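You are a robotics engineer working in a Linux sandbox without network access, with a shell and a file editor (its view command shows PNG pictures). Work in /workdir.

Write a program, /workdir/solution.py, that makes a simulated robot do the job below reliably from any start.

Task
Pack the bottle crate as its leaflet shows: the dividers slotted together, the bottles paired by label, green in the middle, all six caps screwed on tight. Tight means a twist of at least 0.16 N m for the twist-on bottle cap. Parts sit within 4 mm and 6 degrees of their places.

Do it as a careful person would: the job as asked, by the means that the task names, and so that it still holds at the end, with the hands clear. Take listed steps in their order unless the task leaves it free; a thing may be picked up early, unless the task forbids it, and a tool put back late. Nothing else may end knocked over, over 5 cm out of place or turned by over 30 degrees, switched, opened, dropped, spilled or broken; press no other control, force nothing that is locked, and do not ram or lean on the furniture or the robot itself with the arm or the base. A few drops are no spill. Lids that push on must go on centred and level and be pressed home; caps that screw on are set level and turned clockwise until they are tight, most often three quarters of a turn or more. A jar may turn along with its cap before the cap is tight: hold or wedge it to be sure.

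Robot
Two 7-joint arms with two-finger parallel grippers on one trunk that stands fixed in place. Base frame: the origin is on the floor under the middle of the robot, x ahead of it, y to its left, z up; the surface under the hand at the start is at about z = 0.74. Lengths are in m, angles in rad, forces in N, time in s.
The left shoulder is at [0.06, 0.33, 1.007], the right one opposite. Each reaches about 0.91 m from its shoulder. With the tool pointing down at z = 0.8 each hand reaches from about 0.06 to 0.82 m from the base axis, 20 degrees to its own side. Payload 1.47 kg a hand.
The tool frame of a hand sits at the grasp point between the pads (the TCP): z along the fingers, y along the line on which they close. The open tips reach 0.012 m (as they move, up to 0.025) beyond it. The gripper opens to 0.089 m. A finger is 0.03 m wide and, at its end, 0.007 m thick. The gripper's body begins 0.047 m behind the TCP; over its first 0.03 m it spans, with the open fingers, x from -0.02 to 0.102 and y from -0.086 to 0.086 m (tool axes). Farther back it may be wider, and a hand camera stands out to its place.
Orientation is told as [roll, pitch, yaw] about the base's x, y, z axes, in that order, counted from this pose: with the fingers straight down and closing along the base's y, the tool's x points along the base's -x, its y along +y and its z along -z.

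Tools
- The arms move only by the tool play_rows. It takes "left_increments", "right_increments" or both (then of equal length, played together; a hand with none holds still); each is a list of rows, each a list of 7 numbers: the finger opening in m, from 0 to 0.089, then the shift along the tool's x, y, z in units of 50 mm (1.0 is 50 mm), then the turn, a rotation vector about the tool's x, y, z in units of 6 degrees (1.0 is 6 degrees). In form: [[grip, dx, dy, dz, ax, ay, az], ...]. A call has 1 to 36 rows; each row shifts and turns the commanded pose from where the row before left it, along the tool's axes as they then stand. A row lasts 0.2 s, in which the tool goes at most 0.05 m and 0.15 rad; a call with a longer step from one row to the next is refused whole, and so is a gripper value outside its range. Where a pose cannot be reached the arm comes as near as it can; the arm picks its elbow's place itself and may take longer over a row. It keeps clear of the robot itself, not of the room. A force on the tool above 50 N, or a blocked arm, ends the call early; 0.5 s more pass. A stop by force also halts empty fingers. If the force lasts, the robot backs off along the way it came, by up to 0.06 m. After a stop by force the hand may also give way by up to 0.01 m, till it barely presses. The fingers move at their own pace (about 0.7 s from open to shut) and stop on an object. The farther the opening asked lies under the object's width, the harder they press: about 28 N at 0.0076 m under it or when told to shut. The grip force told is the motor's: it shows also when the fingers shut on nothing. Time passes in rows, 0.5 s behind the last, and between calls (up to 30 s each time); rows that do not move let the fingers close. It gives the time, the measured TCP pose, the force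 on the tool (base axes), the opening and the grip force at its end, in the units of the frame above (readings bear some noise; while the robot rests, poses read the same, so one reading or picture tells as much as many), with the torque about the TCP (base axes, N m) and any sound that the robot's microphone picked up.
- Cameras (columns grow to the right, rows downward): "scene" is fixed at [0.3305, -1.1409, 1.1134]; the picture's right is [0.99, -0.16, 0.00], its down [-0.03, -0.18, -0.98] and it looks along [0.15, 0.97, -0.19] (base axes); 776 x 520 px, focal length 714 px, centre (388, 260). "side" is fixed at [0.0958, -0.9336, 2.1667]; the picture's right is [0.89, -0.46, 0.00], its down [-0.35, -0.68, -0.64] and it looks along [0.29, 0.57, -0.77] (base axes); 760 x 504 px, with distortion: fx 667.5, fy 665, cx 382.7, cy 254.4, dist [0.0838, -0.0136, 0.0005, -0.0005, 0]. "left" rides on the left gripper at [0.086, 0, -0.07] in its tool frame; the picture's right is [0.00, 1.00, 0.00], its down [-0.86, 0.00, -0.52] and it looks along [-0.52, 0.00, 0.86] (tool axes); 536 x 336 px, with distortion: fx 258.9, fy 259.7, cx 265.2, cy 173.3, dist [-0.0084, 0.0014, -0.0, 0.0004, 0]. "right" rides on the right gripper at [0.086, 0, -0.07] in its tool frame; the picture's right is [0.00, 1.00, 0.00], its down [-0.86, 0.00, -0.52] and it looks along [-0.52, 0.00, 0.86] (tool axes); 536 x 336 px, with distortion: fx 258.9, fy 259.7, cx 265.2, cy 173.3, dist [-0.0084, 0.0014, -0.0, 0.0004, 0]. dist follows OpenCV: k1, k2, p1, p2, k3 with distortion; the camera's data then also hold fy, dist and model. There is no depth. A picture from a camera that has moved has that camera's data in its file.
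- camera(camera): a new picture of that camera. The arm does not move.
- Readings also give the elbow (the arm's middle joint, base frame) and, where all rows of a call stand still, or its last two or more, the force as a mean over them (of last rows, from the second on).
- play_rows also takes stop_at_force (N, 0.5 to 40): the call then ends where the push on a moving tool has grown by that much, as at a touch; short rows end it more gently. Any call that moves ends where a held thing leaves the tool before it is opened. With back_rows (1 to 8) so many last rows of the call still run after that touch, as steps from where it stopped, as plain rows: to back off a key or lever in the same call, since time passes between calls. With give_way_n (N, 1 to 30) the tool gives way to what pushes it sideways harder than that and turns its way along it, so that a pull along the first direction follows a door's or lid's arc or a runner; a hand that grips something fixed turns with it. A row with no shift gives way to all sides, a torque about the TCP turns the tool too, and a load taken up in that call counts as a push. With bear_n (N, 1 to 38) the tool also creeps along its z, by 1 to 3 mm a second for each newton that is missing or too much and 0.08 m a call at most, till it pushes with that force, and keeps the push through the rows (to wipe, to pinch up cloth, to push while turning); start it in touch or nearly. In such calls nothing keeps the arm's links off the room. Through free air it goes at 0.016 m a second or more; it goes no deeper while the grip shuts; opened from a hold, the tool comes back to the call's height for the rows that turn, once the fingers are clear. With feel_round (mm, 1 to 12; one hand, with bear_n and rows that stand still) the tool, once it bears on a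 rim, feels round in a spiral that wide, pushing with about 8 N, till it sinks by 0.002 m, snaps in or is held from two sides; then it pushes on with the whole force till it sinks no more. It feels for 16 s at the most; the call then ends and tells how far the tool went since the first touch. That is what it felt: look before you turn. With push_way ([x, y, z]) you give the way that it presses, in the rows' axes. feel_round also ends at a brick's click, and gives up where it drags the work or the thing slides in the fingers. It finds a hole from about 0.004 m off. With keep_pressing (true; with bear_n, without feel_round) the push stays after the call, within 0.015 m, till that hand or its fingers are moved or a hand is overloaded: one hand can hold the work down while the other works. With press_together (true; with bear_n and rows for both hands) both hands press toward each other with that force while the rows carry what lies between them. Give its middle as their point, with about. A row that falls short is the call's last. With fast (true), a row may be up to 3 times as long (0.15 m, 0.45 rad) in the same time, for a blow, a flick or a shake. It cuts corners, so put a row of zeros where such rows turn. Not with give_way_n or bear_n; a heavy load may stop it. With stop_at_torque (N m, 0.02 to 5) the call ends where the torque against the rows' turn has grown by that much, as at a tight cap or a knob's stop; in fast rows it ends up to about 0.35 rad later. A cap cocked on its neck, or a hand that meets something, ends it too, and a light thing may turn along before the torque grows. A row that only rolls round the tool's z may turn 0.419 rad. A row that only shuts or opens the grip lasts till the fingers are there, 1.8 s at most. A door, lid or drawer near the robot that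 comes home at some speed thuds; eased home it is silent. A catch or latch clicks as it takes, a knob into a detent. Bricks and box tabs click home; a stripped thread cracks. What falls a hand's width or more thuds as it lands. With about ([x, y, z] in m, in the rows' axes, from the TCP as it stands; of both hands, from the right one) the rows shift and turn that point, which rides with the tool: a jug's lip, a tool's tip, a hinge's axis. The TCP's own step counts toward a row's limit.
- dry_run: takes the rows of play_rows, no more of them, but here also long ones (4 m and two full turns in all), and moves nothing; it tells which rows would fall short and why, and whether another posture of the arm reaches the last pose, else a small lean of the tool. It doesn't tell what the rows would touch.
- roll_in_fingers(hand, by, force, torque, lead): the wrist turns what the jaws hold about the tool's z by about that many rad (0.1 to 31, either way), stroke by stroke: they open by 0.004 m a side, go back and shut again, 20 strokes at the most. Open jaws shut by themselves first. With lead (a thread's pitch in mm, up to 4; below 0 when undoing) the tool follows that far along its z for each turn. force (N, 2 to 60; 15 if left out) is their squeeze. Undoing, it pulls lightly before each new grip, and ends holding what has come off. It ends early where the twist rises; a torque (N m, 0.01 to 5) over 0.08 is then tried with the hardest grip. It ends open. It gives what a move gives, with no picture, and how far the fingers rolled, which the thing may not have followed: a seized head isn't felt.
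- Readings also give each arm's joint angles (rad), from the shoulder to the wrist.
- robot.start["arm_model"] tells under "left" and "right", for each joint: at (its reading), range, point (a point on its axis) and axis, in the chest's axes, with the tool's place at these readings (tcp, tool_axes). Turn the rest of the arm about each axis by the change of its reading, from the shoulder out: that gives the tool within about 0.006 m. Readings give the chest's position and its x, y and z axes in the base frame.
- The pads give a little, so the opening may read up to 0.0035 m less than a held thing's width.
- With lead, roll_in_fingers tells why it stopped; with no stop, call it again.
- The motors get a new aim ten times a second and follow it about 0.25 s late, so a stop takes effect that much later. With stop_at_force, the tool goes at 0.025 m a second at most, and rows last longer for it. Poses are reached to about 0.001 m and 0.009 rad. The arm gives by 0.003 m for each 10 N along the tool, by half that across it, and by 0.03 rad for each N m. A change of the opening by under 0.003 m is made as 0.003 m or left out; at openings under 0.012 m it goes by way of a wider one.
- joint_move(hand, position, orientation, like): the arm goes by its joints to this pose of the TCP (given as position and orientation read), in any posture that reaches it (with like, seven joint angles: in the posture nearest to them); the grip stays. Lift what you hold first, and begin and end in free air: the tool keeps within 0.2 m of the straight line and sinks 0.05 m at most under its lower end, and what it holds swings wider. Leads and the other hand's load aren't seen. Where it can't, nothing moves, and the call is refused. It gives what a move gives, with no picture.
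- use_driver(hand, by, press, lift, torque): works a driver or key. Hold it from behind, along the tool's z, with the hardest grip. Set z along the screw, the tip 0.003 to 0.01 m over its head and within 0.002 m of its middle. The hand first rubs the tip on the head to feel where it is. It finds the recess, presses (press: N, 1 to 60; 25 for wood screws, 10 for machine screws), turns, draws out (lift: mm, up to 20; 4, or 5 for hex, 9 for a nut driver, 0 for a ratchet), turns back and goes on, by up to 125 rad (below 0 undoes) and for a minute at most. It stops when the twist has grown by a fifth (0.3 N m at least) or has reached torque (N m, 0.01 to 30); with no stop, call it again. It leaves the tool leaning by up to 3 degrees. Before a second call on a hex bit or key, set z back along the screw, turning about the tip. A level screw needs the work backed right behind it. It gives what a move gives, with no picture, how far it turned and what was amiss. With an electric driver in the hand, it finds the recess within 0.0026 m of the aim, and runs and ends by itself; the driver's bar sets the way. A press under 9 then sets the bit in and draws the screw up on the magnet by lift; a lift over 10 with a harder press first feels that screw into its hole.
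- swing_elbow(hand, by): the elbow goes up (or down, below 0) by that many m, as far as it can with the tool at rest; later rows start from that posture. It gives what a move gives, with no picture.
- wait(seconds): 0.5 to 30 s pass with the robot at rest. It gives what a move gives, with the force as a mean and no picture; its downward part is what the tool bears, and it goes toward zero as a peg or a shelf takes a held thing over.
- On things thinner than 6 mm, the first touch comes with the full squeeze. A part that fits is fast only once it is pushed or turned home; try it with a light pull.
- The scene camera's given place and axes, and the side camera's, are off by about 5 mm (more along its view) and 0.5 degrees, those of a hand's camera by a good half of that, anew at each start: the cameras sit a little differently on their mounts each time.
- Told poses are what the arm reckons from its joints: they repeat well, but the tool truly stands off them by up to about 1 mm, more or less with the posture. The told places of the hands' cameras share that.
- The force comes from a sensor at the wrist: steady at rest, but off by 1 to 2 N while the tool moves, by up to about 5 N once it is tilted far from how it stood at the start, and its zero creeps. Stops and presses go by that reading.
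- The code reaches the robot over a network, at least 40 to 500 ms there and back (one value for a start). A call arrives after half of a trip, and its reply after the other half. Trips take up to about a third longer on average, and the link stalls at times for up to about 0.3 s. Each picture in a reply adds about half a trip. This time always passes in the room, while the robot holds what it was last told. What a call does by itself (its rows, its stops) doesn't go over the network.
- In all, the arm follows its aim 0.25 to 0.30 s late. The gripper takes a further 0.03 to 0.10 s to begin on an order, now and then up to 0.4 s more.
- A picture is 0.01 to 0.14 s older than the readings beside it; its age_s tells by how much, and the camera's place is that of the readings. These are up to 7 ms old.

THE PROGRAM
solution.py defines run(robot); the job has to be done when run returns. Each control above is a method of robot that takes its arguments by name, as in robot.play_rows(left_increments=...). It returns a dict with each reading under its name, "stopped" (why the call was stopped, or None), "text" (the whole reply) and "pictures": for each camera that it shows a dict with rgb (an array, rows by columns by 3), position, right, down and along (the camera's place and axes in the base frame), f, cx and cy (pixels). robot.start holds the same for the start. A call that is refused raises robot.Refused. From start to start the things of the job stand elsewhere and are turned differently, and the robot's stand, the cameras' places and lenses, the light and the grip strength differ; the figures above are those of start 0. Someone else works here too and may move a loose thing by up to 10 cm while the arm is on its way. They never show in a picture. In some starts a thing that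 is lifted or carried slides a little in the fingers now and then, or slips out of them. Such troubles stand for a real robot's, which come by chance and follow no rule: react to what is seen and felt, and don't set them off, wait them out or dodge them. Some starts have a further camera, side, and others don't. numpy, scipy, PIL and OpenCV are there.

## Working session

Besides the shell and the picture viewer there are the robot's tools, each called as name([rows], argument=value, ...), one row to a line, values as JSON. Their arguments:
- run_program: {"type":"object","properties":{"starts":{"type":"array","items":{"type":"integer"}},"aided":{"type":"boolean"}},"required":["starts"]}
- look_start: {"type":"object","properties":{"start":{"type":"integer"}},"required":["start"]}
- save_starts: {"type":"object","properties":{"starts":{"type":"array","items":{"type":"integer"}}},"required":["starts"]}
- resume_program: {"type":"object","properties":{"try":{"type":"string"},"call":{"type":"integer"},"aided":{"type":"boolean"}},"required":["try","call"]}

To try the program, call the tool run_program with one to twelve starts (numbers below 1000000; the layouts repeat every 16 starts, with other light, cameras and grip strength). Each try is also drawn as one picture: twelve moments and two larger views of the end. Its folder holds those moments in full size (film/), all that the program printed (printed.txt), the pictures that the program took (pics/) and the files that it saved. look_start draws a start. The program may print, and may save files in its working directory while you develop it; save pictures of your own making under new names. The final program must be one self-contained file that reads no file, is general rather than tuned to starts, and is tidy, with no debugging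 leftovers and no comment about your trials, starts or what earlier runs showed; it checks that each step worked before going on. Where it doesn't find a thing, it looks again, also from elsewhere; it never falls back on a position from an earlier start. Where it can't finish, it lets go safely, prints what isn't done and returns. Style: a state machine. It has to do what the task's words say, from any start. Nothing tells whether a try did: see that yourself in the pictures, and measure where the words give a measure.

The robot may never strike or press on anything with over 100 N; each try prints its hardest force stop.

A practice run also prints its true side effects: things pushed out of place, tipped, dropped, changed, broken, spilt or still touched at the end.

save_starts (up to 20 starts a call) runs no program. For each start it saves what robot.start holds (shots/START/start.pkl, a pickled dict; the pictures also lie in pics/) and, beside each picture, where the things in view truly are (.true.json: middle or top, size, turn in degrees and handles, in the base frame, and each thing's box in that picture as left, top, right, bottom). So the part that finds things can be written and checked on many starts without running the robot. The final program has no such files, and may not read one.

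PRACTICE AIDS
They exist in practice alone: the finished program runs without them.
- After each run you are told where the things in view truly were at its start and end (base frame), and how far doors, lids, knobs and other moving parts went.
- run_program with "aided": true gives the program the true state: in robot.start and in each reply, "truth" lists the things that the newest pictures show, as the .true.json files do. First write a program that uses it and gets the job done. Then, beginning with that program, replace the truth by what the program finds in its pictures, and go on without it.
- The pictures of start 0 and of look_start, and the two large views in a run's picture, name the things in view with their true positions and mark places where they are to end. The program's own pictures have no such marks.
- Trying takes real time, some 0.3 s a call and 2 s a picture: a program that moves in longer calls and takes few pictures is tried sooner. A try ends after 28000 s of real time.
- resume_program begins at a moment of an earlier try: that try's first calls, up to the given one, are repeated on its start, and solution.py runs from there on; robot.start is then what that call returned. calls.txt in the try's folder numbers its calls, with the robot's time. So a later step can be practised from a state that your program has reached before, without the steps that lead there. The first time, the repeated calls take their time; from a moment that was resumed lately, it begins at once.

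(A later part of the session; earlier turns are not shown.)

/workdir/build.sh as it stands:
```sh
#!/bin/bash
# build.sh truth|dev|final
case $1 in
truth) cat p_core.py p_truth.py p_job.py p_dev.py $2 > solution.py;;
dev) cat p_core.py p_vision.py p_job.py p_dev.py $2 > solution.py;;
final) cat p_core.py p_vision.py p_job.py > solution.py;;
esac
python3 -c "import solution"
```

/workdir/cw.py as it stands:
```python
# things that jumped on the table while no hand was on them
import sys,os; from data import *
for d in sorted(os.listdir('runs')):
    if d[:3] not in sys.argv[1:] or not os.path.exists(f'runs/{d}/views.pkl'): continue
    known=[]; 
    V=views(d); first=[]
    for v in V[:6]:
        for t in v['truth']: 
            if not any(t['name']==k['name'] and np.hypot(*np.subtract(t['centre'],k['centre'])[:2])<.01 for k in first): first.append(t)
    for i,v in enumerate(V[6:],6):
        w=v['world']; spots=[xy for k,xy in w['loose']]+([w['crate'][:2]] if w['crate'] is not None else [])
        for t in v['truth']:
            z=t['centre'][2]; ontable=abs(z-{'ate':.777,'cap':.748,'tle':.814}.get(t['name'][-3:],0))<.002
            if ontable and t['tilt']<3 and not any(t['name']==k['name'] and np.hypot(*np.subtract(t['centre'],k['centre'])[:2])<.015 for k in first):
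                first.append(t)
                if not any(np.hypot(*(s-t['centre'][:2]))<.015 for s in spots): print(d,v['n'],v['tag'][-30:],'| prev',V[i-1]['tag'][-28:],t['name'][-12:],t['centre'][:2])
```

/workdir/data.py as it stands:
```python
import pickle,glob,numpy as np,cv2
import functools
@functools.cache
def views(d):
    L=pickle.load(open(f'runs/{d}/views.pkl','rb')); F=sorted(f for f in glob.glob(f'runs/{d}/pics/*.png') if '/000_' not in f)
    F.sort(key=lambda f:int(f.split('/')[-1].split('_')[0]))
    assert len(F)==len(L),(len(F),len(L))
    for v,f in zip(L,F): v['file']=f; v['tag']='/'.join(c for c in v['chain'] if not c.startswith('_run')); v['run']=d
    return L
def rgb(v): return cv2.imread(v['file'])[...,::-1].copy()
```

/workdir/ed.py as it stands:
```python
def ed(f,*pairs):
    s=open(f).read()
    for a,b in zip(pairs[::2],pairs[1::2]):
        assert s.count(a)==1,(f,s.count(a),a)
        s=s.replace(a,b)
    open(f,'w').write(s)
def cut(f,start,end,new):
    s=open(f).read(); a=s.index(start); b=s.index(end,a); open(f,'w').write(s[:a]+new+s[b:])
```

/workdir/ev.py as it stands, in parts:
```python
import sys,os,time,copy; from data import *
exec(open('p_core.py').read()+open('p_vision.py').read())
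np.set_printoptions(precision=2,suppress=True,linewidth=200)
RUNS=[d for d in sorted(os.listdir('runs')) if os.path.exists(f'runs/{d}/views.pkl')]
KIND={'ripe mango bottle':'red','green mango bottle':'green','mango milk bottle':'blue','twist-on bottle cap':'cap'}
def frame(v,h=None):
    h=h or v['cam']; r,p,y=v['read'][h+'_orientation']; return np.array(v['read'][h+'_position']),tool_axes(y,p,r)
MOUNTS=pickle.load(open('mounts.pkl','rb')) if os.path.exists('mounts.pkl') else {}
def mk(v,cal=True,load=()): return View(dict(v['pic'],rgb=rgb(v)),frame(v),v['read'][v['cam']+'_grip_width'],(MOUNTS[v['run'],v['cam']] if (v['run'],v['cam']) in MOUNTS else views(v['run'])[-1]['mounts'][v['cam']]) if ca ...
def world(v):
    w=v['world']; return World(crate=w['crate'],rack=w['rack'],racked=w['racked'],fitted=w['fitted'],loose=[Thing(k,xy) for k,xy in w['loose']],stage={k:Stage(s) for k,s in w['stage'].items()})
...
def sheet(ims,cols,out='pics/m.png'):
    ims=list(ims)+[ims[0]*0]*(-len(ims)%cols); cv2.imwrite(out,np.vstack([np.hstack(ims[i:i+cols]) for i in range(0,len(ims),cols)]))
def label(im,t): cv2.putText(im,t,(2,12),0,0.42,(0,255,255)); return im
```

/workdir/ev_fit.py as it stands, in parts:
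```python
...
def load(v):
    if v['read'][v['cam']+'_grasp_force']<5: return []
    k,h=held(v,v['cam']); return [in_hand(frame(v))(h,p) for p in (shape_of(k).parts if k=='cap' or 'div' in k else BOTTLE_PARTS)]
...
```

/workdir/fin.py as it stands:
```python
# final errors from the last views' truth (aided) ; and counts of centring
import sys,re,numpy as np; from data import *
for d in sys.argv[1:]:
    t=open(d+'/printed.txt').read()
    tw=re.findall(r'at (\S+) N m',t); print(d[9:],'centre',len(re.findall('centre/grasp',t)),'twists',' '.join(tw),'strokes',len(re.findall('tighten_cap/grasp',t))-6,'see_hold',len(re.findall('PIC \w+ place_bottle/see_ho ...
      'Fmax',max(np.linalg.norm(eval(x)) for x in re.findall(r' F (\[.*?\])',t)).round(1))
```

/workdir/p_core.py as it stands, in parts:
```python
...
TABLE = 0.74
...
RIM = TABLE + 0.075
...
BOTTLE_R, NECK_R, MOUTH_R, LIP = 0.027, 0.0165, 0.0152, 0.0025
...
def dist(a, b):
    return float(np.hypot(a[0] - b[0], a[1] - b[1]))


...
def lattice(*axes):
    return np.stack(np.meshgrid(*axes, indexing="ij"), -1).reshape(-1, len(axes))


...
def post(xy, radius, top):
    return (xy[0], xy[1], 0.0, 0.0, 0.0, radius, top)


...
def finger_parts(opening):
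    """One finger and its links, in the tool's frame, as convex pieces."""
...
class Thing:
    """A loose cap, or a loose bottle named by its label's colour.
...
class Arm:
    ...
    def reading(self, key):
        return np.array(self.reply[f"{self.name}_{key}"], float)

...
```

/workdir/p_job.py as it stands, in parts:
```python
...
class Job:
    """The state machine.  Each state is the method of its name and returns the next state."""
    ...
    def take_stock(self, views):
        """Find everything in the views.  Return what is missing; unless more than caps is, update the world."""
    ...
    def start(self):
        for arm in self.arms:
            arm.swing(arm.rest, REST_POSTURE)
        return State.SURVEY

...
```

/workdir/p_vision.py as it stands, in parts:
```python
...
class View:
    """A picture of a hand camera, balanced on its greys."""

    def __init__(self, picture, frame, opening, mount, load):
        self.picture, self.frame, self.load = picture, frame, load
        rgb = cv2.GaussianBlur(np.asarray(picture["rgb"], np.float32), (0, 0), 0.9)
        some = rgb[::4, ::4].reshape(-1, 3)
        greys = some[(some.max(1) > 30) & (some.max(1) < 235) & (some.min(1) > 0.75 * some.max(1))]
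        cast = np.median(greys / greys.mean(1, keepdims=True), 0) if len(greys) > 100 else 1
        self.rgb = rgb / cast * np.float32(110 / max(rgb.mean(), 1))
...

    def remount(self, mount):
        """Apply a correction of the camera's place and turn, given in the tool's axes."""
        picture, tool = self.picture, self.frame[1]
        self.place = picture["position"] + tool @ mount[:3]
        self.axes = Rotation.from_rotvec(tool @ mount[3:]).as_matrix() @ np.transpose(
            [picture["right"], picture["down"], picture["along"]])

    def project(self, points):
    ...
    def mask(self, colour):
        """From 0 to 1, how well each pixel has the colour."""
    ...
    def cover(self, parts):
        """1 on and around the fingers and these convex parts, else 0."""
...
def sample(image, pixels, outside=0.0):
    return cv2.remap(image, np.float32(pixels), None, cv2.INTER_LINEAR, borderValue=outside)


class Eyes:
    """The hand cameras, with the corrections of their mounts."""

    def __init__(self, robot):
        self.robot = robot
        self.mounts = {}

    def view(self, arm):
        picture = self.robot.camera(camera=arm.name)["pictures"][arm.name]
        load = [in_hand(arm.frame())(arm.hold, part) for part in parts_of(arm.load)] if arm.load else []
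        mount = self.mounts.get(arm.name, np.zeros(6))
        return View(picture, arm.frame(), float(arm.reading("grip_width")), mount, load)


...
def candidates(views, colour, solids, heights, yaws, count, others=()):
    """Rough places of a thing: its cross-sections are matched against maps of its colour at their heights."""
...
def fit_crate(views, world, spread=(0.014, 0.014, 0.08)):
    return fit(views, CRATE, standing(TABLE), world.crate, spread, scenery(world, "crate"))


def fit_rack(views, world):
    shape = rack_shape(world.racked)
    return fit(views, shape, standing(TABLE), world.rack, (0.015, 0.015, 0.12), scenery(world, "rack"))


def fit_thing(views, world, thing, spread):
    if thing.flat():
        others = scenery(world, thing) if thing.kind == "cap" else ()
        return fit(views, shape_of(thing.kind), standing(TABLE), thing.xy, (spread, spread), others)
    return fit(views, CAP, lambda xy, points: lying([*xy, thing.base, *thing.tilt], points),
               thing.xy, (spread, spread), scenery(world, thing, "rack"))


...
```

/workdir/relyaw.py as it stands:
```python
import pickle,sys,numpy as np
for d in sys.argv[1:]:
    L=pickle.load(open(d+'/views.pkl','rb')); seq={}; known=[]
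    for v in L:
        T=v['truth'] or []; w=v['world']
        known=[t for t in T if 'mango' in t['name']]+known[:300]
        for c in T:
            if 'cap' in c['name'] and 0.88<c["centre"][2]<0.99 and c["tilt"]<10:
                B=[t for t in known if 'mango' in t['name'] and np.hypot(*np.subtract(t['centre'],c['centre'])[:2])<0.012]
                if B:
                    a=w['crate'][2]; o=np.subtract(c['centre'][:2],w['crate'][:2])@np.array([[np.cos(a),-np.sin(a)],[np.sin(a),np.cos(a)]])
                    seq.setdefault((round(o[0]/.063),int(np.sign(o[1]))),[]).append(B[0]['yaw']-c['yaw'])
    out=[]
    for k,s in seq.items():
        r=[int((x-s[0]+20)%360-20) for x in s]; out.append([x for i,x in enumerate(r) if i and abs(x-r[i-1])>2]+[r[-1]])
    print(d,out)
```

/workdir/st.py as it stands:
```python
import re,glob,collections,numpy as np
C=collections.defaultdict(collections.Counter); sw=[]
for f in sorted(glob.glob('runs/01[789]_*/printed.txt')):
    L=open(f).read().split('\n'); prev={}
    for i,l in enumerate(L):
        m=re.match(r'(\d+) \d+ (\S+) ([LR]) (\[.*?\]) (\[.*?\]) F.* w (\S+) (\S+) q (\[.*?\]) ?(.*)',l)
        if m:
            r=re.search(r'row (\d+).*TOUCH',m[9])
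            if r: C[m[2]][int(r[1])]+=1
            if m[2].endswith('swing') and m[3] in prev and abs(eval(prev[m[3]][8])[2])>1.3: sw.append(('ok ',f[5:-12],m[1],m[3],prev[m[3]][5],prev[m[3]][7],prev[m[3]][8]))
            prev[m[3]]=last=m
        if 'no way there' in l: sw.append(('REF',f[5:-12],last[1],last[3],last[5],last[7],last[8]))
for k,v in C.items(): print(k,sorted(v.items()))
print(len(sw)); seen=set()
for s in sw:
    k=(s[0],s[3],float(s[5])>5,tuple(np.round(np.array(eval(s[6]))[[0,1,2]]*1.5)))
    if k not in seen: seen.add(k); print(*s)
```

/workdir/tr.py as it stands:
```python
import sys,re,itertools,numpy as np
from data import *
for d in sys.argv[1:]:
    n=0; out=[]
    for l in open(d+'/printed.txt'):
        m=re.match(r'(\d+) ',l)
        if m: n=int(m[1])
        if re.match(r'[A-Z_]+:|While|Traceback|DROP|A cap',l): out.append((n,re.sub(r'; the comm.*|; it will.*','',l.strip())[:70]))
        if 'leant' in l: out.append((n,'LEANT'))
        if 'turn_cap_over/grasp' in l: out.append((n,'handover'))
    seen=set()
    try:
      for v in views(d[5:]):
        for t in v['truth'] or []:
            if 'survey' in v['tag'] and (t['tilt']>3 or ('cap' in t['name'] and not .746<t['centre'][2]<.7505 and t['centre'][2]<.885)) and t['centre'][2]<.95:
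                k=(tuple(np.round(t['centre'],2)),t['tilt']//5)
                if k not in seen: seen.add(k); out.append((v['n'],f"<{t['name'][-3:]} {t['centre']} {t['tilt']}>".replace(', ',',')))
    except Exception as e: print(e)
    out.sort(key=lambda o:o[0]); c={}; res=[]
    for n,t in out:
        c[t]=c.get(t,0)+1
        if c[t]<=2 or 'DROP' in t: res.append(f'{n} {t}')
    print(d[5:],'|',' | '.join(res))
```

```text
                                                                                                                                                                                                                                                                                                                                                                                                                                                                                                                                                                                                                                                                                                                                                                                                                                                                                                                                                                                                                                                                                                                                                                                                                                                                                                                                                                                                                                                                                                                                                                                                                                                                                                                                                                                                                                                                                                                                                                                                                                              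                                                                                                                                                                                                                                                                                                                                                                                                                                                                                              troubles {6: 1} calls 550 pics 94 clock 913.1 real 1263

start 686: the program ran to its end; ended at 855 s after 530 calls; force stops 0; side effects: none; picture: runs/021_start686/film.png
truly, at the start (base frame, m): bottle crate middle [0.515, 0.071, 0.777], turned -86.0 degrees; long divider middle [0.719, -0.21, 0.779], turned -62.0 degrees; short divider middle [0.645, -0.249, 0.779], turned -62.0 degrees; short divider middle [0.682, -0.229, 0.779], turned -62.0 degrees; ripe mango bottle middle [0.666, 0.168, 0.814], turned 179.0 degrees; ripe mango bottle middle [0.455, 0.421, 0.814], turned -12.0 degrees; green mango bottle middle [0.425, 0.285, 0.814], turned 111.0 degrees; green mango bottle middle [0.546, 0.385, 0.814], turned -114.0 degrees; mango milk bottle middle [0.63, 0.271, 0.814], turned 161.0 degrees; mango milk bottle middle [0.365, 0.135, 0.814], turned -97.0 degrees; twist-on bottle cap middle [0.369, -0.083, 0.748], turned 46.0 degrees; twist-on bottle cap middle [0.392, -0.159, 0.748], turned 176.0 degrees; twist-on bottle cap middle [0.359, -0.291, 0.748], turned 59.0 degrees; twist-on bottle cap middle [0.36, -0.012, 0.748], turned -118.0 degrees; twist-on bottle cap middle [0.52, -0.197, 0.748], turned -105.0 degrees; twist-on bottle cap middle [0.502, -0.322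, 0.748], turned 100.0 degrees
truly, at the end (base frame, m): bottle crate middle [0.519, 0.074, 0.777], turned 0.0 degrees; long divider middle [0.518, 0.075, 0.779], turned 0.0 degrees; short divider middle [0.487, 0.074, 0.779], turned 90.0 degrees; short divider middle [0.549, 0.074, 0.779], turned 90.0 degrees; ripe mango bottle middle [0.581, 0.108, 0.822], turned 118.0 degrees; ripe mango bottle middle [0.581, 0.044, 0.822], turned -54.0 degrees; green mango bottle middle [0.518, 0.043, 0.822], turned 101.0 degrees; green mango bottle middle [0.52, 0.106, 0.822], turned -123.0 degrees; mango milk bottle middle [0.457, 0.106, 0.822], turned 146.0 degrees; mango milk bottle middle [0.456, 0.043, 0.822], turned -92.0 degrees; twist-on bottle cap middle [0.581, 0.108, 0.891], turned 23.0 degrees; twist-on bottle cap middle [0.518, 0.043, 0.891], turned 154.0 degrees; twist-on bottle cap middle [0.457, 0.106, 0.891], turned 39.0 degrees; twist-on bottle cap middle [0.581, 0.044, 0.891], turned 88.0 degrees; twist-on bottle cap middle [0.52, 0.106, 0.891], turned 143.0 degrees; twist-on bottle cap middle [0.456, 0.043, 0.891], turned 75.0 degrees
                                                                                                                                                                                                                                                                                                                                                                                                                                                                                                                                                                                                                                                                                                                                                                                                                                                                                                                                                                                                                                                                                                                                                                                                                                                                              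                                                                                                                                                                                                                                                                                                                                                                                                                                                                                                                                                                                                                                                                                                                                                                                                                                                                                                                                                                                                                                                                                                                                                                                                                                                                  troubles {} calls 530 pics 87 clock 854.7 real 1256

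start 693: the program ran to its end; ended at 947 s after 573 calls; force stops 0; side effects: none; picture: runs/021_start693/film.png
truly, at the start (base frame, m): bottle crate middle [0.569, 0.004, 0.777], turned -96.0 degrees; long divider middle [0.697, -0.24, 0.779], turned -77.0 degrees; short divider middle [0.616, -0.26, 0.779], turned -77.0 degrees; short divider middle [0.657, -0.25, 0.779], turned -77.0 degrees; ripe mango bottle middle [0.674, 0.169, 0.814], turned 69.0 degrees; ripe mango bottle middle [0.502, 0.347, 0.814], turned -26.0 degrees; green mango bottle middle [0.42, 0.247, 0.814], turned 4.0 degrees; green mango bottle middle [0.854, 0.313, 0.814], turned -1.0 degrees; mango milk bottle middle [0.62, 0.285, 0.814], turned 166.0 degrees; mango milk bottle middle [0.43, 0.07, 0.814], turned 43.0 degrees; twist-on bottle cap middle [0.412, -0.144, 0.748], turned 52.0 degrees; twist-on bottle cap middle [0.414, -0.256, 0.748], turned -92.0 degrees; twist-on bottle cap middle [0.427, -0.344, 0.748], turned -77.0 degrees; twist-on bottle cap middle [0.527, -0.167, 0.748], turned -62.0 degrees; twist-on bottle cap middle [0.47, -0.246, 0.748], turned 93.0 degrees; twist-on bottle cap middle [0.527, -0.371, 0.748], turned -109.0 degrees
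truly, at the end (base frame, m): bottle crate middle [0.57, -0.014, 0.777], turned -162.0 degrees; long divider middle [0.57, -0.014, 0.779], turned 18.0 degrees; short divider middle [0.54, -0.024, 0.779], turned 108.0 degrees; short divider middle [0.6, -0.004, 0.779], turned 108.0 degrees; ripe mango bottle middle [0.62, 0.035, 0.822], turned 1.0 degrees; ripe mango bottle middle [0.64, -0.024, 0.822], turned -57.0 degrees; green mango bottle middle [0.582, -0.042, 0.822], turned 2.0 degrees; green mango bottle middle [0.562, 0.017, 0.822], turned -88.0 degrees; mango milk bottle middle [0.5, -0.003, 0.822], turned 95.0 degrees; mango milk bottle middle [0.521, -0.063, 0.822], turned 71.0 degrees; twist-on bottle cap middle [0.64, -0.024, 0.891], turned -24.0 degrees; twist-on bottle cap middle [0.562, 0.017, 0.891], turned -111.0 degrees; twist-on bottle cap middle [0.521, -0.063, 0.891], turned 152.0 degrees; twist-on bottle cap middle [0.62, 0.035, 0.891], turned -123.0 degrees; twist-on bottle cap middle [0.582, -0.042, 0.891], turned -9.0 degrees; twist-on bottle cap middle [0.5, -0.003, 0.891], turned -125.0 degrees
                                                                                                                                                                                                                                                                                                                                                                                                                                                                                                                                                                                                                                                                                                                                                                                                                                                                                                                                                                                                                                                                                                                                                                                                                                                                                                       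                                                                                                                                                                                                                                                                                                                                                                                                                                                                                                                                                                                                                                                                                                                                                                                                                                                                                                                                                                                                                                                                                                                                                                                                                                     troubles {9: 1} calls 573 pics 95 clock 946.6 real 1358

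start 706: the program ran to its end; ended at 1057 s after 561 calls; force stops 0; side effects: none; picture: runs/021_start706/film.png
truly, at the start (base frame, m): bottle crate middle [0.696, 0.019, 0.777], turned -102.0 degrees; long divider middle [0.782, -0.215, 0.779], turned -90.0 degrees; short divider middle [0.698, -0.215, 0.779], turned -90.0 degrees; short divider middle [0.74, -0.215, 0.779], turned -90.0 degrees; ripe mango bottle middle [0.772, 0.22, 0.814], turned -172.0 degrees; ripe mango bottle middle [0.558, 0.408, 0.814], turned 172.0 degrees; green mango bottle middle [0.555, 0.326, 0.814], turned -27.0 degrees; green mango bottle middle [0.926, 0.35, 0.814], turned 45.0 degrees; mango milk bottle middle [0.681, 0.332, 0.814], turned 27.0 degrees; mango milk bottle middle [0.535, 0.192, 0.814], turned -106.0 degrees; twist-on bottle cap middle [0.477, -0.075, 0.748], turned -172.0 degrees; twist-on bottle cap middle [0.546, -0.195, 0.748], turned -68.0 degrees; twist-on bottle cap middle [0.511, -0.311, 0.748], turned -106.0 degrees; twist-on bottle cap middle [0.516, 0.06, 0.748], turned -179.0 degrees; twist-on bottle cap middle [0.634, -0.201, 0.748], turned 101.0 degrees; twist-on bottle cap middle [0.591, -0.28, 0.748], turned 45.0 degrees
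truly, at the end (base frame, m): bottle crate middle [0.571, 0.002, 0.777], turned -180.0 degrees; long divider middle [0.571, 0.001, 0.779], turned -180.0 degrees; short divider middle [0.54, 0.002, 0.779], turned -90.0 degrees; short divider middle [0.602, 0.001, 0.779], turned -90.0 degrees; ripe mango bottle middle [0.636, 0.034, 0.822], turned 111.0 degrees; ripe mango bottle middle [0.634, -0.03, 0.822], turned 125.0 degrees; green mango bottle middle [0.571, -0.029, 0.822], turned -32.0 degrees; green mango bottle middle [0.57, 0.032, 0.822], turned 25.0 degrees; mango milk bottle middle [0.507, 0.032, 0.822], turned 23.0 degrees; mango milk bottle middle [0.508, -0.029, 0.822], turned -98.0 degrees; twist-on bottle cap middle [0.636, 0.034, 0.891], turned 165.0 degrees; twist-on bottle cap middle [0.571, -0.029, 0.891], turned -96.0 degrees; twist-on bottle cap middle [0.508, -0.029, 0.891], turned -132.0 degrees; twist-on bottle cap middle [0.634, -0.03, 0.891], turned -9.0 degrees; twist-on bottle cap middle [0.507, 0.032, 0.891], turned -26.0 degrees; twist-on bottle cap middle [0.57, 0.032, 0.891], turned 40.0 degrees
                                                                                                                                                                                                                                                                                                                                                                                                                                                                                                                                                                                                                                                                                                                                                                                                                                                                                                                                                                                                                                                                                                                                                                                                                                                                                                  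                                                                                                                                                                                                                                                                                                                                                                                                                                                                                                                                                                                                                                                                                                                                                                                                                                                                                                                                                                                                                                                                                                                                                                                                                                             troubles {} calls 561 pics 92 clock 1057.2 real 1458

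start 727: the program ran to its end; ended at 970 s after 546 calls; force stops 0; side effects: none; picture: runs/021_start727/film.png
truly, at the start (base frame, m): bottle crate middle [0.673, 0.117, 0.777], turned 6.0 degrees; long divider middle [0.746, -0.081, 0.779], turned -88.0 degrees; short divider middle [0.662, -0.085, 0.779], turned -88.0 degrees; short divider middle [0.704, -0.083, 0.779], turned -88.0 degrees; ripe mango bottle middle [0.687, 0.37, 0.814], turned 29.0 degrees; ripe mango bottle middle [0.632, 0.489, 0.814], turned 87.0 degrees; green mango bottle middle [0.552, 0.411, 0.814], turned 81.0 degrees; green mango bottle middle [0.778, 0.51, 0.814], turned -110.0 degrees; mango milk bottle middle [0.847, 0.41, 0.814], turned -83.0 degrees; mango milk bottle middle [0.542, 0.289, 0.814], turned 42.0 degrees; twist-on bottle cap middle [0.456, -0.042, 0.748], turned -117.0 degrees; twist-on bottle cap middle [0.451, -0.123, 0.748], turned -94.0 degrees; twist-on bottle cap middle [0.457, -0.255, 0.748], turned -137.0 degrees; twist-on bottle cap middle [0.461, 0.154, 0.748], turned 109.0 degrees; twist-on bottle cap middle [0.593, -0.091, 0.748], turned 122.0 degrees; twist-on bottle cap middle [0.568, -0.215, 0.748], turned -162.0 degrees
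truly, at the end (base frame, m): bottle crate middle [0.548, 0.029, 0.777], turned 17.0 degrees; long divider middle [0.548, 0.029, 0.779], turned -163.0 degrees; short divider middle [0.518, 0.02, 0.779], turned -73.0 degrees; short divider middle [0.577, 0.038, 0.779], turned -73.0 degrees; ripe mango bottle middle [0.6, 0.078, 0.822], turned -57.0 degrees; ripe mango bottle middle [0.617, 0.018, 0.822], turned 52.0 degrees; green mango bottle middle [0.557, 0.0, 0.822], turned 71.0 degrees; green mango bottle middle [0.54, 0.058, 0.822], turned -159.0 degrees; mango milk bottle middle [0.478, 0.041, 0.822], turned -179.0 degrees; mango milk bottle middle [0.498, -0.019, 0.822], turned -13.0 degrees; twist-on bottle cap middle [0.6, 0.078, 0.891], turned -118.0 degrees; twist-on bottle cap middle [0.557, 0.0, 0.891], turned -112.0 degrees; twist-on bottle cap middle [0.498, -0.019, 0.891], turned -161.0 degrees; twist-on bottle cap middle [0.617, 0.018, 0.891], turned -121.0 degrees; twist-on bottle cap middle [0.478, 0.041, 0.891], turned 84.0 degrees; twist-on bottle cap middle [0.54, 0.058, 0.891], turned 70.0 degrees
                                                                                                                                                                                                                                                                                                                                                                                                                                                                                                                                                                                                                                                                                                                                                                                                                                                                                                                                                                                                                                                                                                                                                                                                                                                                                                         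                                                                                                                                                                                                                                                                                                                                                                                                                                                                                                                                                                                                                                                                                                                                                                                                                                                                                                                                                                                                                                                                                                                                                                                                                                       troubles {} calls 546 pics 92 clock 970.1 real 1357

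start 744: the program ran to its end; ended at 929 s after 551 calls; force stops 0; side effects: none; picture: runs/021_start744/film.png
truly, at the start (base frame, m): bottle crate middle [0.681, 0.025, 0.777], turned -139.0 degrees; long divider middle [0.782, -0.213, 0.779], turned -74.0 degrees; short divider middle [0.701, -0.236, 0.779], turned -74.0 degrees; short divider middle [0.741, -0.225, 0.779], turned -74.0 degrees; ripe mango bottle middle [0.712, 0.229, 0.814], turned 148.0 degrees; ripe mango bottle middle [0.503, 0.421, 0.814], turned 120.0 degrees; green mango bottle middle [0.622, 0.329, 0.814], turned -27.0 degrees; green mango bottle middle [0.664, 0.43, 0.814], turned -12.0 degrees; mango milk bottle middle [0.813, 0.368, 0.814], turned -64.0 degrees; mango milk bottle middle [0.576, 0.239, 0.814], turned 74.0 degrees; twist-on bottle cap middle [0.487, -0.066, 0.748], turned -99.0 degrees; twist-on bottle cap middle [0.593, -0.278, 0.748], turned -73.0 degrees; twist-on bottle cap middle [0.511, -0.309, 0.748], turned 90.0 degrees; twist-on bottle cap middle [0.515, -0.133, 0.748], turned 37.0 degrees; twist-on bottle cap middle [0.589, -0.194, 0.748], turned -93.0 degrees; twist-on bottle cap middle [0.654, -0.343, 0.748], turned 109.0 degrees
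truly, at the end (base frame, m): bottle crate middle [0.572, 0.0, 0.777], turned 180.0 degrees; long divider middle [0.572, 0.0, 0.779], turned 0.0 degrees; short divider middle [0.542, -0.001, 0.779], turned 90.0 degrees; short divider middle [0.603, 0.0, 0.779], turned 90.0 degrees; ripe mango bottle middle [0.636, 0.031, 0.822], turned 59.0 degrees; ripe mango bottle middle [0.635, -0.032, 0.822], turned 89.0 degrees; green mango bottle middle [0.572, -0.03, 0.822], turned -34.0 degrees; green mango bottle middle [0.573, 0.031, 0.822], turned -37.0 degrees; mango milk bottle middle [0.51, 0.032, 0.822], turned -82.0 degrees; mango milk bottle middle [0.508, -0.033, 0.822], turned 41.0 degrees; twist-on bottle cap middle [0.572, -0.03, 0.891], turned -130.0 degrees; twist-on bottle cap middle [0.573, 0.031, 0.891], turned -92.0 degrees; twist-on bottle cap middle [0.508, -0.033, 0.891], turned 64.0 degrees; twist-on bottle cap middle [0.635, -0.032, 0.891], turned 4.0 degrees; twist-on bottle cap middle [0.636, 0.031, 0.891], turned -149.0 degrees; twist-on bottle cap middle [0.51, 0.032, 0.891], turned -17.0 degrees
                                                                                                                                                                                                                                                                                                                                                                                                                                                                                                                                                                                                                                                                                                                                                                                                                                                                                                                                                                                                                                                                                                                                                                                                                                                                                                             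                                                                                                                                                                                                                                                                                                                                                                                                                                                                                                                                                                                                                                                                                                                                                                                                                                                                                                                                                                                                                                                                                                                                                                                                                                   troubles {} calls 551 pics 90 clock 928.9 real 1297
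```

```bash
cd /workdir && cp p_*.py bak/; python3 tr.py runs/021_* | cut -c1-700; python3 fin.py runs/021_* 2>/dev/null; python3 relyaw.py runs/021_* | python3 -c "
import sys
for l in sys.stdin: n,r=l.split(' ',1); print(n[-3:],[x[-1] for x in eval(r)],end='; ')"
```

```text
021_start404 | 
021_start556 | 52 SET_CRATE: the fingers met something on their way down
021_start612 | 91 TAKE_DIVIDER: stopped in row 3 (right hand): the held thing left the t
021_start617 | 62 SURVEY: not found: blue bottle | 226 TAKE_BOTTLE: the green bottle has left the fingers | 263 SURVEY: not found: blue bottle | 564 TAKE_CAP: the cap is not seen
021_start634 | 48 SET_CRATE: the cap is not seen
021_start651 | 48 SET_CRATE: the cap is not seen
021_start669 | 210 PLACE_BOTTLE: stopped in row 4 (left hand): the held thing left the to
021_start686 | 
021_start693 | 257 TAKE_CAP: the cap is not seen
021_start706 | 
021_start727 | 
021_start744 | 
start404 centre 2 twists 0.33 0.28 0.29 0.30 0.31 0.26 strokes 6 see_hold 0 caplooks 6 leant 0 Fmax 5.2
start556 centre 2 twists 0.33 0.34 0.36 0.31 0.36 0.36 strokes 7 see_hold 0 caplooks 6 leant 0 Fmax 5.5
start612 centre 1 twists 0.32 0.29 0.31 0.29 0.31 0.27 strokes 6 see_hold 0 caplooks 6 leant 0 Fmax 5.7
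start617 centre 0 twists 0.27 0.27 0.36 0.33 0.27 0.30 strokes 6 see_hold 0 caplooks 6 leant 0 Fmax 5.9
start634 centre 0 twists 0.29 0.32 0.32 0.34 0.37 0.31 strokes 6 see_hold 0 caplooks 6 leant 0 Fmax 5.7
start651 centre 3 twists 0.29 0.29 0.31 0.35 0.29 0.26 strokes 6 see_hold 0 caplooks 6 leant 0 Fmax 6.5
start669 centre 0 twists 0.33 0.32 0.31 0.36 0.40 0.27 strokes 6 see_hold 0 caplooks 6 leant 0 Fmax 6.6
start686 centre 2 twists 0.27 0.32 0.28 0.29 0.37 0.26 strokes 6 see_hold 0 caplooks 6 leant 0 Fmax 5.8
start693 centre 3 twists 0.30 0.43 0.34 0.29 0.31 0.33 strokes 6 see_hold 0 caplooks 6 leant 0 Fmax 6.5
start706 centre 1 twists 0.34 0.30 0.27 0.35 0.30 0.36 strokes 6 see_hold 0 caplooks 6 leant 0 Fmax 5.9
start727 centre 1 twists 0.32 0.30 0.29 0.26 0.27 0.30 strokes 6 see_hold 1 caplooks 6 leant 0 Fmax 5.3
start744 centre 2 twists 0.27 0.28 0.34 0.30 0.30 0.36 strokes 6 see_hold 0 caplooks 6 leant 0 Fmax 5.5
404 [180, 179, 180, 179, 179, 179]; 556 [178, 178, 179, 179, 202, 229]; 612 [181, 180, 180, 180, 180, 180]; 617 [181, 179, 180, 179, 179, 180]; 634 [180, 180, 180, 180, 179, 179]; 651 [180, 180, 180, 180, 180, 179]; 669 [179, 179, 182, 181, 178, 179]; 686 [174, 180, 180, 179, 181, 180]; 693 [180, 180, 180, 180, 180, 181]; 706 [182, 180, 180, 179, 181, 179]; 727 [180, 179, 182, 180, 180, 179]; 744 [176, 180, 180, 180, 180, 181]; 
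```

```bash
cd /workdir && cat > ev_d.py <<'E'
from ev import *
run='021_start617'; V=[v for v in views(run) if v['n']<62 and v['tag'].endswith('survey/look_down')]; X=[mk(v) for v in V]; print([v['n'] for v in V])
w=world([v for v in views(run) if v['world']['crate'] is not None][0]); w.loose=[]
T={(KIND[t['name']],*t['centre'][:2]) for v in V for t in v['truth'] if 'mango' in t['name']}
for S in (X[:6],X):
  for k,x,y in sorted(T):
    G=candidates(S,k,[post((0,0),BOTTLE_R,RIM)],TABLE+np.array([.03,.05,.07]),[0],10); d=[dist(g,(x,y)) for g in G]; i=int(np.argmin(d)) if d else -1
    f=fit_thing(S,w,Thing(k,np.array([x,y])),.024); g=fit_thing(S,w,Thing(k,G[i][:2]),.024) if d else f
    print(len(S),k,x,y,'cands',len(G),'rank',i,'d %.0f'%(d[i]*1e3 if d else -1),'sup true %.2f, from guess %.2f'%(f.support,g.support))
sheet([label(rgb(v)[...,::-1].copy(),str(v['n'])) for v in V[:2]]+[np.dstack([np.uint8(x.mask(c)*255) for c in('blue','green','red')]) for x in X[:2]],2)
E
python3 ev_d.py; python3 relyaw.py runs/021_start556; grep -E "start_cap/(land|roll)" runs/021_start556/printed.txt | sed -E 's/ q \[[^]]*\]//; s/, /,/g; s/ T \[[^,]*,[^,]*,/ Tz /' | cut -c1-140
```

```text
[4, 6, 8, 12, 14, 16, 44, 48, 50, 52, 56, 58, 60]
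6 blue 0.596 0.316 cands 10 rank 8 d 33 sup true 0.62, from guess 0.06
6 blue 0.774 0.416 cands 10 rank 1 d 19 sup true 0.55, from guess 0.55
6 green 0.48 0.398 cands 10 rank 1 d 6 sup true 0.54, from guess 0.54
6 green 0.72 0.498 cands 10 rank 0 d 2 sup true 0.71, from guess 0.71
6 red 0.588 0.462 cands 8 rank 1 d 11 sup true 0.55, from guess 0.54
6 red 0.685 0.301 cands 8 rank 0 d 9 sup true 0.65, from guess 0.65
13 blue 0.596 0.316 cands 10 rank 6 d 181 sup true 0.56, from guess 0.05
13 blue 0.774 0.416 cands 10 rank 6 d 142 sup true 0.56, from guess 0.05
13 green 0.48 0.398 cands 10 rank 1 d 6 sup true 0.50, from guess 0.50
13 green 0.72 0.498 cands 10 rank 0 d 2 sup true 0.61, from guess 0.61
13 red 0.588 0.462 cands 7 rank 1 d 2 sup true 0.47, from guess 0.47
13 red 0.685 0.301 cands 7 rank 0 d 9 sup true 0.52, from guess 0.53
runs/021_start556 [[153, 178, 178], [153, 178, 178], [153, 179, 179], [158, 179, 179], [175, 202, 202], [189, 229, 229]]
280 478 start_cap/land/move R [0.6313,-0.0315,0.9122] [0,0,-55] F [1.0,1.2,-1.5] Tz -0.02] w 0.0401 27.9 stopped in row 11 (right hand): TOU
281 481 start_cap/roll R [0.6317,-0.032,0.9101] [0,0,110] F [-0.3,-1.0,4.7] Tz 0.01] w 0.0401 27.8 
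300 511 start_cap/land/move R [0.6314,0.0312,0.9115] [0,0,-50] F [0.9,0.6,0.5] Tz -0.04] w 0.0394 28.3 stopped in row 10 (right hand): TOUCH
301 514 start_cap/roll R [0.6329,0.0318,0.9094] [0,0,115] F [1.1,0.9,5.1] Tz 0.01] w 0.0394 27.5 
319 542 start_cap/land/move R [0.5667,-0.0314,0.9126] [0,0,-52] F [0.2,0.6,0.7] Tz -0.04] w 0.0394 28.0 stopped in row 11 (right hand): TOUC
320 545 start_cap/roll R [0.5672,-0.0311,0.9106] [0,0,113] F [-1.0,0.0,5.3] Tz -0.01] w 0.0394 28.1 
337 573 start_cap/land/move R [0.5669,0.0325,0.9112] [0,0,-47] F [0.7,0.5,0.5] Tz -0.05] w 0.0394 27.9 stopped in row 11 (right hand): TOUCH
338 576 start_cap/roll R [0.5674,0.0319,0.9092] [0,0,118] F [0.5,-0.6,4.1] Tz -0.01] w 0.0394 27.6 
356 604 start_cap/land/move R [0.5038,-0.0314,0.9123] [0,0,-49] F [0.9,0.5,0.6] Tz -0.05] w 0.0394 27.9 stopped in row 10 (right hand): TOUC
357 607 start_cap/roll R [0.5045,-0.0312,0.9103] [0,0,116] F [1.6,0.5,5.0] Tz 0.0] w 0.0394 28.1 
375 634 start_cap/land/move R [0.508,0.0319,0.9122] [0,0,-43] F [0.8,0.5,0.5] Tz -0.04] w 0.0394 28.3 stopped in row 10 (right hand): TOUCH
376 637 start_cap/roll R [0.5091,0.033,0.9098] [-1,0,122] F [2.4,2.1,3.2] Tz 0.0] w 0.0394 28.1 
```

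View /workdir/pics/m.png

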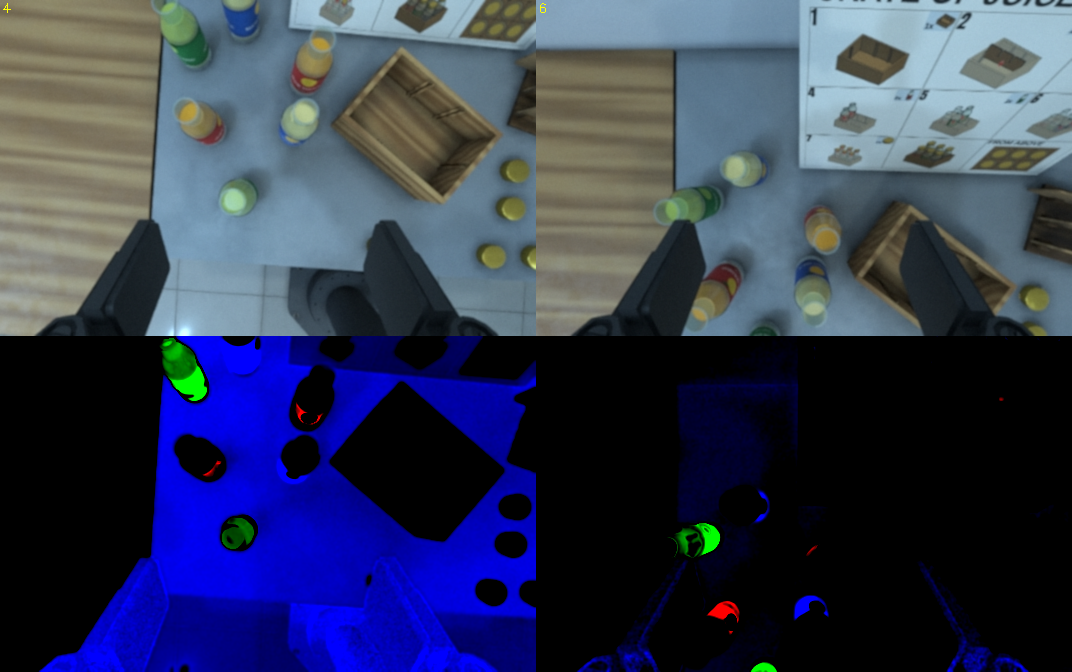

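```bash
cd /workdir && cat > ev_wb.py <<'E'
from ev import *
G=lattice(np.arange(.42,.8,.01),np.arange(-.3,.4,.01),[TABLE])
def old(v):
    r=cv2.GaussianBlur(np.float32(rgb(v)),(0,0),.9); some=r[::4,::4].reshape(-1,3)
    g=some[(some.max(1)>30)&(some.max(1)<235)&(some.min(1)>.75*some.max(1))]
    return r,(np.median(g/g.mean(1,keepdims=True),0) if len(g)>100 else np.ones(3))
def new(v,r):
    X=mk(v,False); p=X.project(G)[None]; c=sample(r,p)[0][sample(X.blind,p,1.)[0]<.5]; return np.median(c/(c.mean(1,keepdims=True)+1e-3),0),len(c),np.median(c)
rows=[]
for run in [r for r in RUNS if r[:3] in('017','019','021')]:
    for cam in('left','right'):
        V=[v for v in views(run) if v['cam']==cam]; S=[v for v in V if v['tag'].endswith('survey/look_down')][:6]
        N=[new(v,old(v)[0]) for v in S]; n=np.array([x[0] for x in N]); O=np.array([old(v)[1] for v in V[::3]])
        br=lambda c:np.log(c[...,2]/c[...,0])
        rows.append((br(n[0]),run[9:],cam[0],np.ptp(br(n)),N[0][1],N[0][2],*np.percentile(br(O)-br(n[0]),[0,50,100])))
rows.sort()
for r in rows[:5]+rows[33:36]+rows[-9:]: print('logB/R %.2f %s %s spread %.3f n %d level %.0f old-new min %.2f med %.2f max %.2f'%r)
print('worst spread',max(r[3] for r in rows),'least n',min(r[4] for r in rows),'levels',min(r[5] for r in rows),max(r[5] for r in rows))
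E
python3 ev_wb.py
```

```text
logB/R -0.14 219 l spread 0.018 n 2013 level 107 old-new min -0.01 med 0.01 max 0.04
logB/R -0.13 219 r spread 0.030 n 2273 level 106 old-new min -0.02 med 0.01 max 0.02
logB/R -0.12 185 l spread 0.039 n 1997 level 117 old-new min 0.00 med 0.02 max 0.04
logB/R -0.10 495 l spread 0.015 n 1990 level 103 old-new min 0.01 med 0.07 max 0.15
logB/R -0.09 634 r spread 0.010 n 2282 level 119 old-new min -0.01 med 0.01 max 0.05
logB/R 0.01 514 r spread 0.034 n 2255 level 105 old-new min -0.02 med 0.01 max 0.05
logB/R 0.02 456 l spread 0.030 n 1987 level 98 old-new min -0.03 med -0.00 max 0.01
logB/R 0.02 255 l spread 0.030 n 2001 level 83 old-new min -0.03 med 0.00 max 0.03
logB/R 0.10 556 r spread 0.018 n 2274 level 103 old-new min -0.03 med -0.00 max 0.02
logB/R 0.10 556 r spread 0.017 n 2281 level 103 old-new min -0.03 med 0.01 max 0.03
logB/R 0.11 113 r spread 0.022 n 2269 level 91 old-new min -0.02 med -0.00 max 0.01
logB/R 0.12 8 l spread 0.028 n 2004 level 105 old-new min -0.03 med -0.01 max 0.01
logB/R 0.13 7 r spread 0.022 n 2280 level 109 old-new min -0.04 med -0.01 max 0.01
logB/R 0.14 130 r spread 0.023 n 2264 level 118 old-new min -0.00 med 0.01 max 0.03
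logB/R 0.16 202 r spread 0.015 n 2274 level 120 old-new min -0.02 med -0.00 max 0.01
logB/R 0.25 727 r spread 0.017 n 2265 level 129 old-new min -0.03 med -0.01 max 0.00
logB/R 0.33 617 l spread 0.029 n 1991 level 104 old-new min -0.54 med -0.25 max -0.07
worst spread 0.08389019 least n 1987 levels 81.68591 159.63278
```

```bash
cd /workdir && python3 - <<'E'
from ed import *
cut('p_vision.py','''    """A picture of a hand camera, balanced on its greys."""''','''    def remount(''',
'''    """A picture of a hand camera, rid of its colour cast.  A cast that is not yet known is read off the grey table."""

    def __init__(self, picture, frame, opening, load, mount, cast):
        self.picture, self.frame, self.load = picture, frame, load
        rgb = cv2.GaussianBlur(np.asarray(picture["rgb"], np.float32), (0, 0), 0.9)
        self.remount(mount)
        self.blind = np.zeros(rgb.shape[:2], np.float32)
        fingers = [side * finger for finger in finger_parts(opening) for side in ([1, 1, 1], [1, -1, 1])]
        self.blind = self.cover([finger @ frame[1].T + frame[0] for finger in fingers])
        self.cast = self.table_colour(rgb) if cast is None else cast
        self.rgb = rgb / self.cast * np.float32(110 / max(rgb.mean(), 1))
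        self.masks = {}

    def table_colour(self, rgb):
        pixels = self.project(lattice(np.arange(0.42, 0.8, 0.01), np.arange(-0.3, 0.4, 0.01), [TABLE]))[None]
        colours = sample(rgb, pixels)[sample(self.blind, pixels, 1.0) < 0.5] + 1
        return np.median(colours / colours.mean(1, keepdims=True), 0)

''')
ed('p_vision.py',
'''with the corrections of their mounts."""''','''with the corrections of their mounts and colours."""''',
'''        self.mounts = {}
''','''        self.mounts, self.casts = {}, {}
''',
'''        mount = self.mounts.get(arm.name, np.zeros(6))
        return View(picture, arm.frame(), float(arm.reading("grip_width")), mount, load)
''','''        view = View(picture, arm.frame(), float(arm.reading("grip_width")), load,
                    self.mounts.get(arm.name, np.zeros(6)), self.casts.get(arm.name))
        self.casts[arm.name] = view.cast
        return view
''')
cut('ev.py','def mk(','def world(','''@functools.cache
def cast_of(run,cam):
    v=[v for v in views(run) if v['cam']==cam][0]; return View(dict(v['pic'],rgb=rgb(v)),frame(v),v['read'][cam+'_grip_width'],(),np.zeros(6),None).cast
def mk(v,cal=True,load=()): return View(dict(v['pic'],rgb=rgb(v)),frame(v),v['read'][v['cam']+'_grip_width'],load,(MOUNTS[v['run'],v['cam']] if (v['run'],v['cam']) in MOUNTS else views(v['run'])[-1]['mounts'][v['cam']]) if cal else np.zeros(6),cast_of(v['run'],v['cam']))
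''')
E
cat > ev_stock.py <<'E'
# first-round survey on logged runs: missing, worst error, weakest support, worst candidate rank
from ev import *
exec(open('p_job.py').read())
class R: start=pickle.load(open('shots/7/start.pkl','rb'))
for run in [r for r in RUNS if any(a in r for a in sys.argv[1:])]:
    V=views(run)[:6]; X=[mk(v) for v in V]; j=Job(R); j.eyes.mounts=dict(left=0,right=0); m=j.take_stock(X); w=j.world
    T=[t for v in V for t in v['truth'] or [] if t['name'] in KIND]
    if m-{'cap'}: print(run[4:],'MISSING',m); continue
    e=max(min([dist(t.xy,u['centre']) for u in T if KIND[u['name']]==t.kind] or [0]) for t in w.loose)
    s=lambda c:min(fit_thing(X,w,t,.008).support for t in w.loose if (t.kind=='cap')==c)
    print(f"{run[9:]}:{m or ''} e{e*1e3:.1f} b{s(False):.2f} c{s(True):.2f} k{fit_crate(X,w).support:.2f} r{fit_rack(X,w).support:.2f}",end=' | ',flush=True)
E
./build.sh dev; (python3 ev_stock.py 019_ > /tmp/a.txt & python3 ev_stock.py 021_ > /tmp/b.txt; wait); cat /tmp/a.txt /tmp/b.txt
```

```text
400: e1.3 b0.65 c0.74 k0.90 r0.90 | 404: e2.6 b0.55 c0.65 k0.94 r0.79 | start414 MISSING {'rack'}
421: e1.2 b0.60 c0.70 k0.91 r0.78 | 439: e3.0 b0.56 c0.74 k0.87 r0.87 | 456: e2.1 b0.55 c0.78 k0.96 r0.82 | 470: e1.5 b0.58 c0.74 k0.95 r0.88 | 495: e2.0 b0.61 c0.80 k0.93 r0.84 | 497: e1.9 b0.59 c0.79 k0.96 r0.87 | 514: e1.6 b0.58 c0.79 k0.94 r0.90 | 531: e1.8 b0.56 c0.65 k0.98 r0.88 | 556: e1.4 b0.51 c0.65 k0.88 r0.79 | 404: e2.0 b0.59 c0.65 k0.94 r0.84 | 556: e1.1 b0.51 c0.68 k0.88 r0.81 | 612: e2.4 b0.52 c0.52 k0.92 r0.86 | 617: e2.3 b0.54 c0.76 k0.89 r0.84 | 634: e1.8 b0.50 c0.77 k0.97 r0.85 | 651: e1.6 b0.62 c0.77 k0.94 r0.88 | 669: e2.2 b0.58 c0.63 k0.98 r0.88 | 686: e3.0 b0.53 c0.71 k0.96 r0.65 | 693: e1.9 b0.59 c0.68 k0.91 r0.80 | 706: e1.8 b0.43 c0.72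 k0.97 r0.89 | 727: e1.9 b0.57 c0.76 k0.92 r0.89 | 744: e1.0 b0.66 c0.80 k0.98 r0.86 | 
```

save_starts(starts=[1000,1001,1002,1003,1004,1005,1006,1007,1008,1009,1010,1011,1012,1013,1014,1015,1016,1017,1018,1019])

```text
shots/1000: start.pkl, pics/000_scene.true.json, pics/000_right.true.json, pics/000_left.true.json, pics/000_side.true.json
shots/1001: start.pkl, pics/000_scene.true.json, pics/000_right.true.json, pics/000_left.true.json, pics/000_side.true.json
shots/1002: start.pkl, pics/000_scene.true.json, pics/000_right.true.json, pics/000_left.true.json, pics/000_side.true.json
shots/1003: start.pkl, pics/000_scene.true.json, pics/000_right.true.json, pics/000_left.true.json, pics/000_side.true.json
shots/1004: start.pkl, pics/000_scene.true.json, pics/000_right.true.json, pics/000_left.true.json, pics/000_side.true.json
shots/1005: start.pkl, pics/000_scene.true.json, pics/000_right.true.json, pics/000_left.true.json, pics/000_side.true.json
shots/1006: start.pkl, pics/000_scene.true.json, pics/000_right.true.json, pics/000_left.true.json, pics/000_side.true.json
shots/1007: start.pkl, pics/000_scene.true.json, pics/000_right.true.json, pics/000_left.true.json, pics/000_side.true.json
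shots/1008: start.pkl, pics/000_scene.true.json, pics/000_right.true.json, pics/000_left.true.json, pics/000_side.true.json
shots/1009: start.pkl, pics/000_scene.true.json, pics/000_right.true.json, pics/000_left.true.json, pics/000_side.true.json
shots/1010: start.pkl, pics/000_scene.true.json, pics/000_right.true.json, pics/000_left.true.json, pics/000_side.true.json
shots/1011: start.pkl, pics/000_scene.true.json, pics/000_right.true.json, pics/000_left.true.json, pics/000_side.true.json
shots/1012: start.pkl, pics/000_scene.true.json, pics/000_right.true.json, pics/000_left.true.json, pics/000_side.true.json
shots/1013: start.pkl, pics/000_scene.true.json, pics/000_right.true.json, pics/000_left.true.json, pics/000_side.true.json
shots/1014: start.pkl, pics/000_scene.true.json, pics/000_right.true.json, pics/000_left.true.json, pics/000_side.true.json
shots/1015: start.pkl, pics/000_scene.true.json, pics/000_right.true.json, pics/000_left.true.json, pics/000_side.true.json
shots/1016: start.pkl, pics/000_scene.true.json, pics/000_right.true.json, pics/000_left.true.json, pics/000_side.true.json
shots/1017: start.pkl, pics/000_scene.true.json, pics/000_right.true.json, pics/000_left.true.json, pics/000_side.true.json
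shots/1018: start.pkl, pics/000_scene.true.json, pics/000_right.true.json, pics/000_left.true.json, pics/000_side.true.json
shots/1019: start.pkl, pics/000_scene.true.json, pics/000_right.true.json, pics/000_left.true.json, pics/000_side.true.json
```

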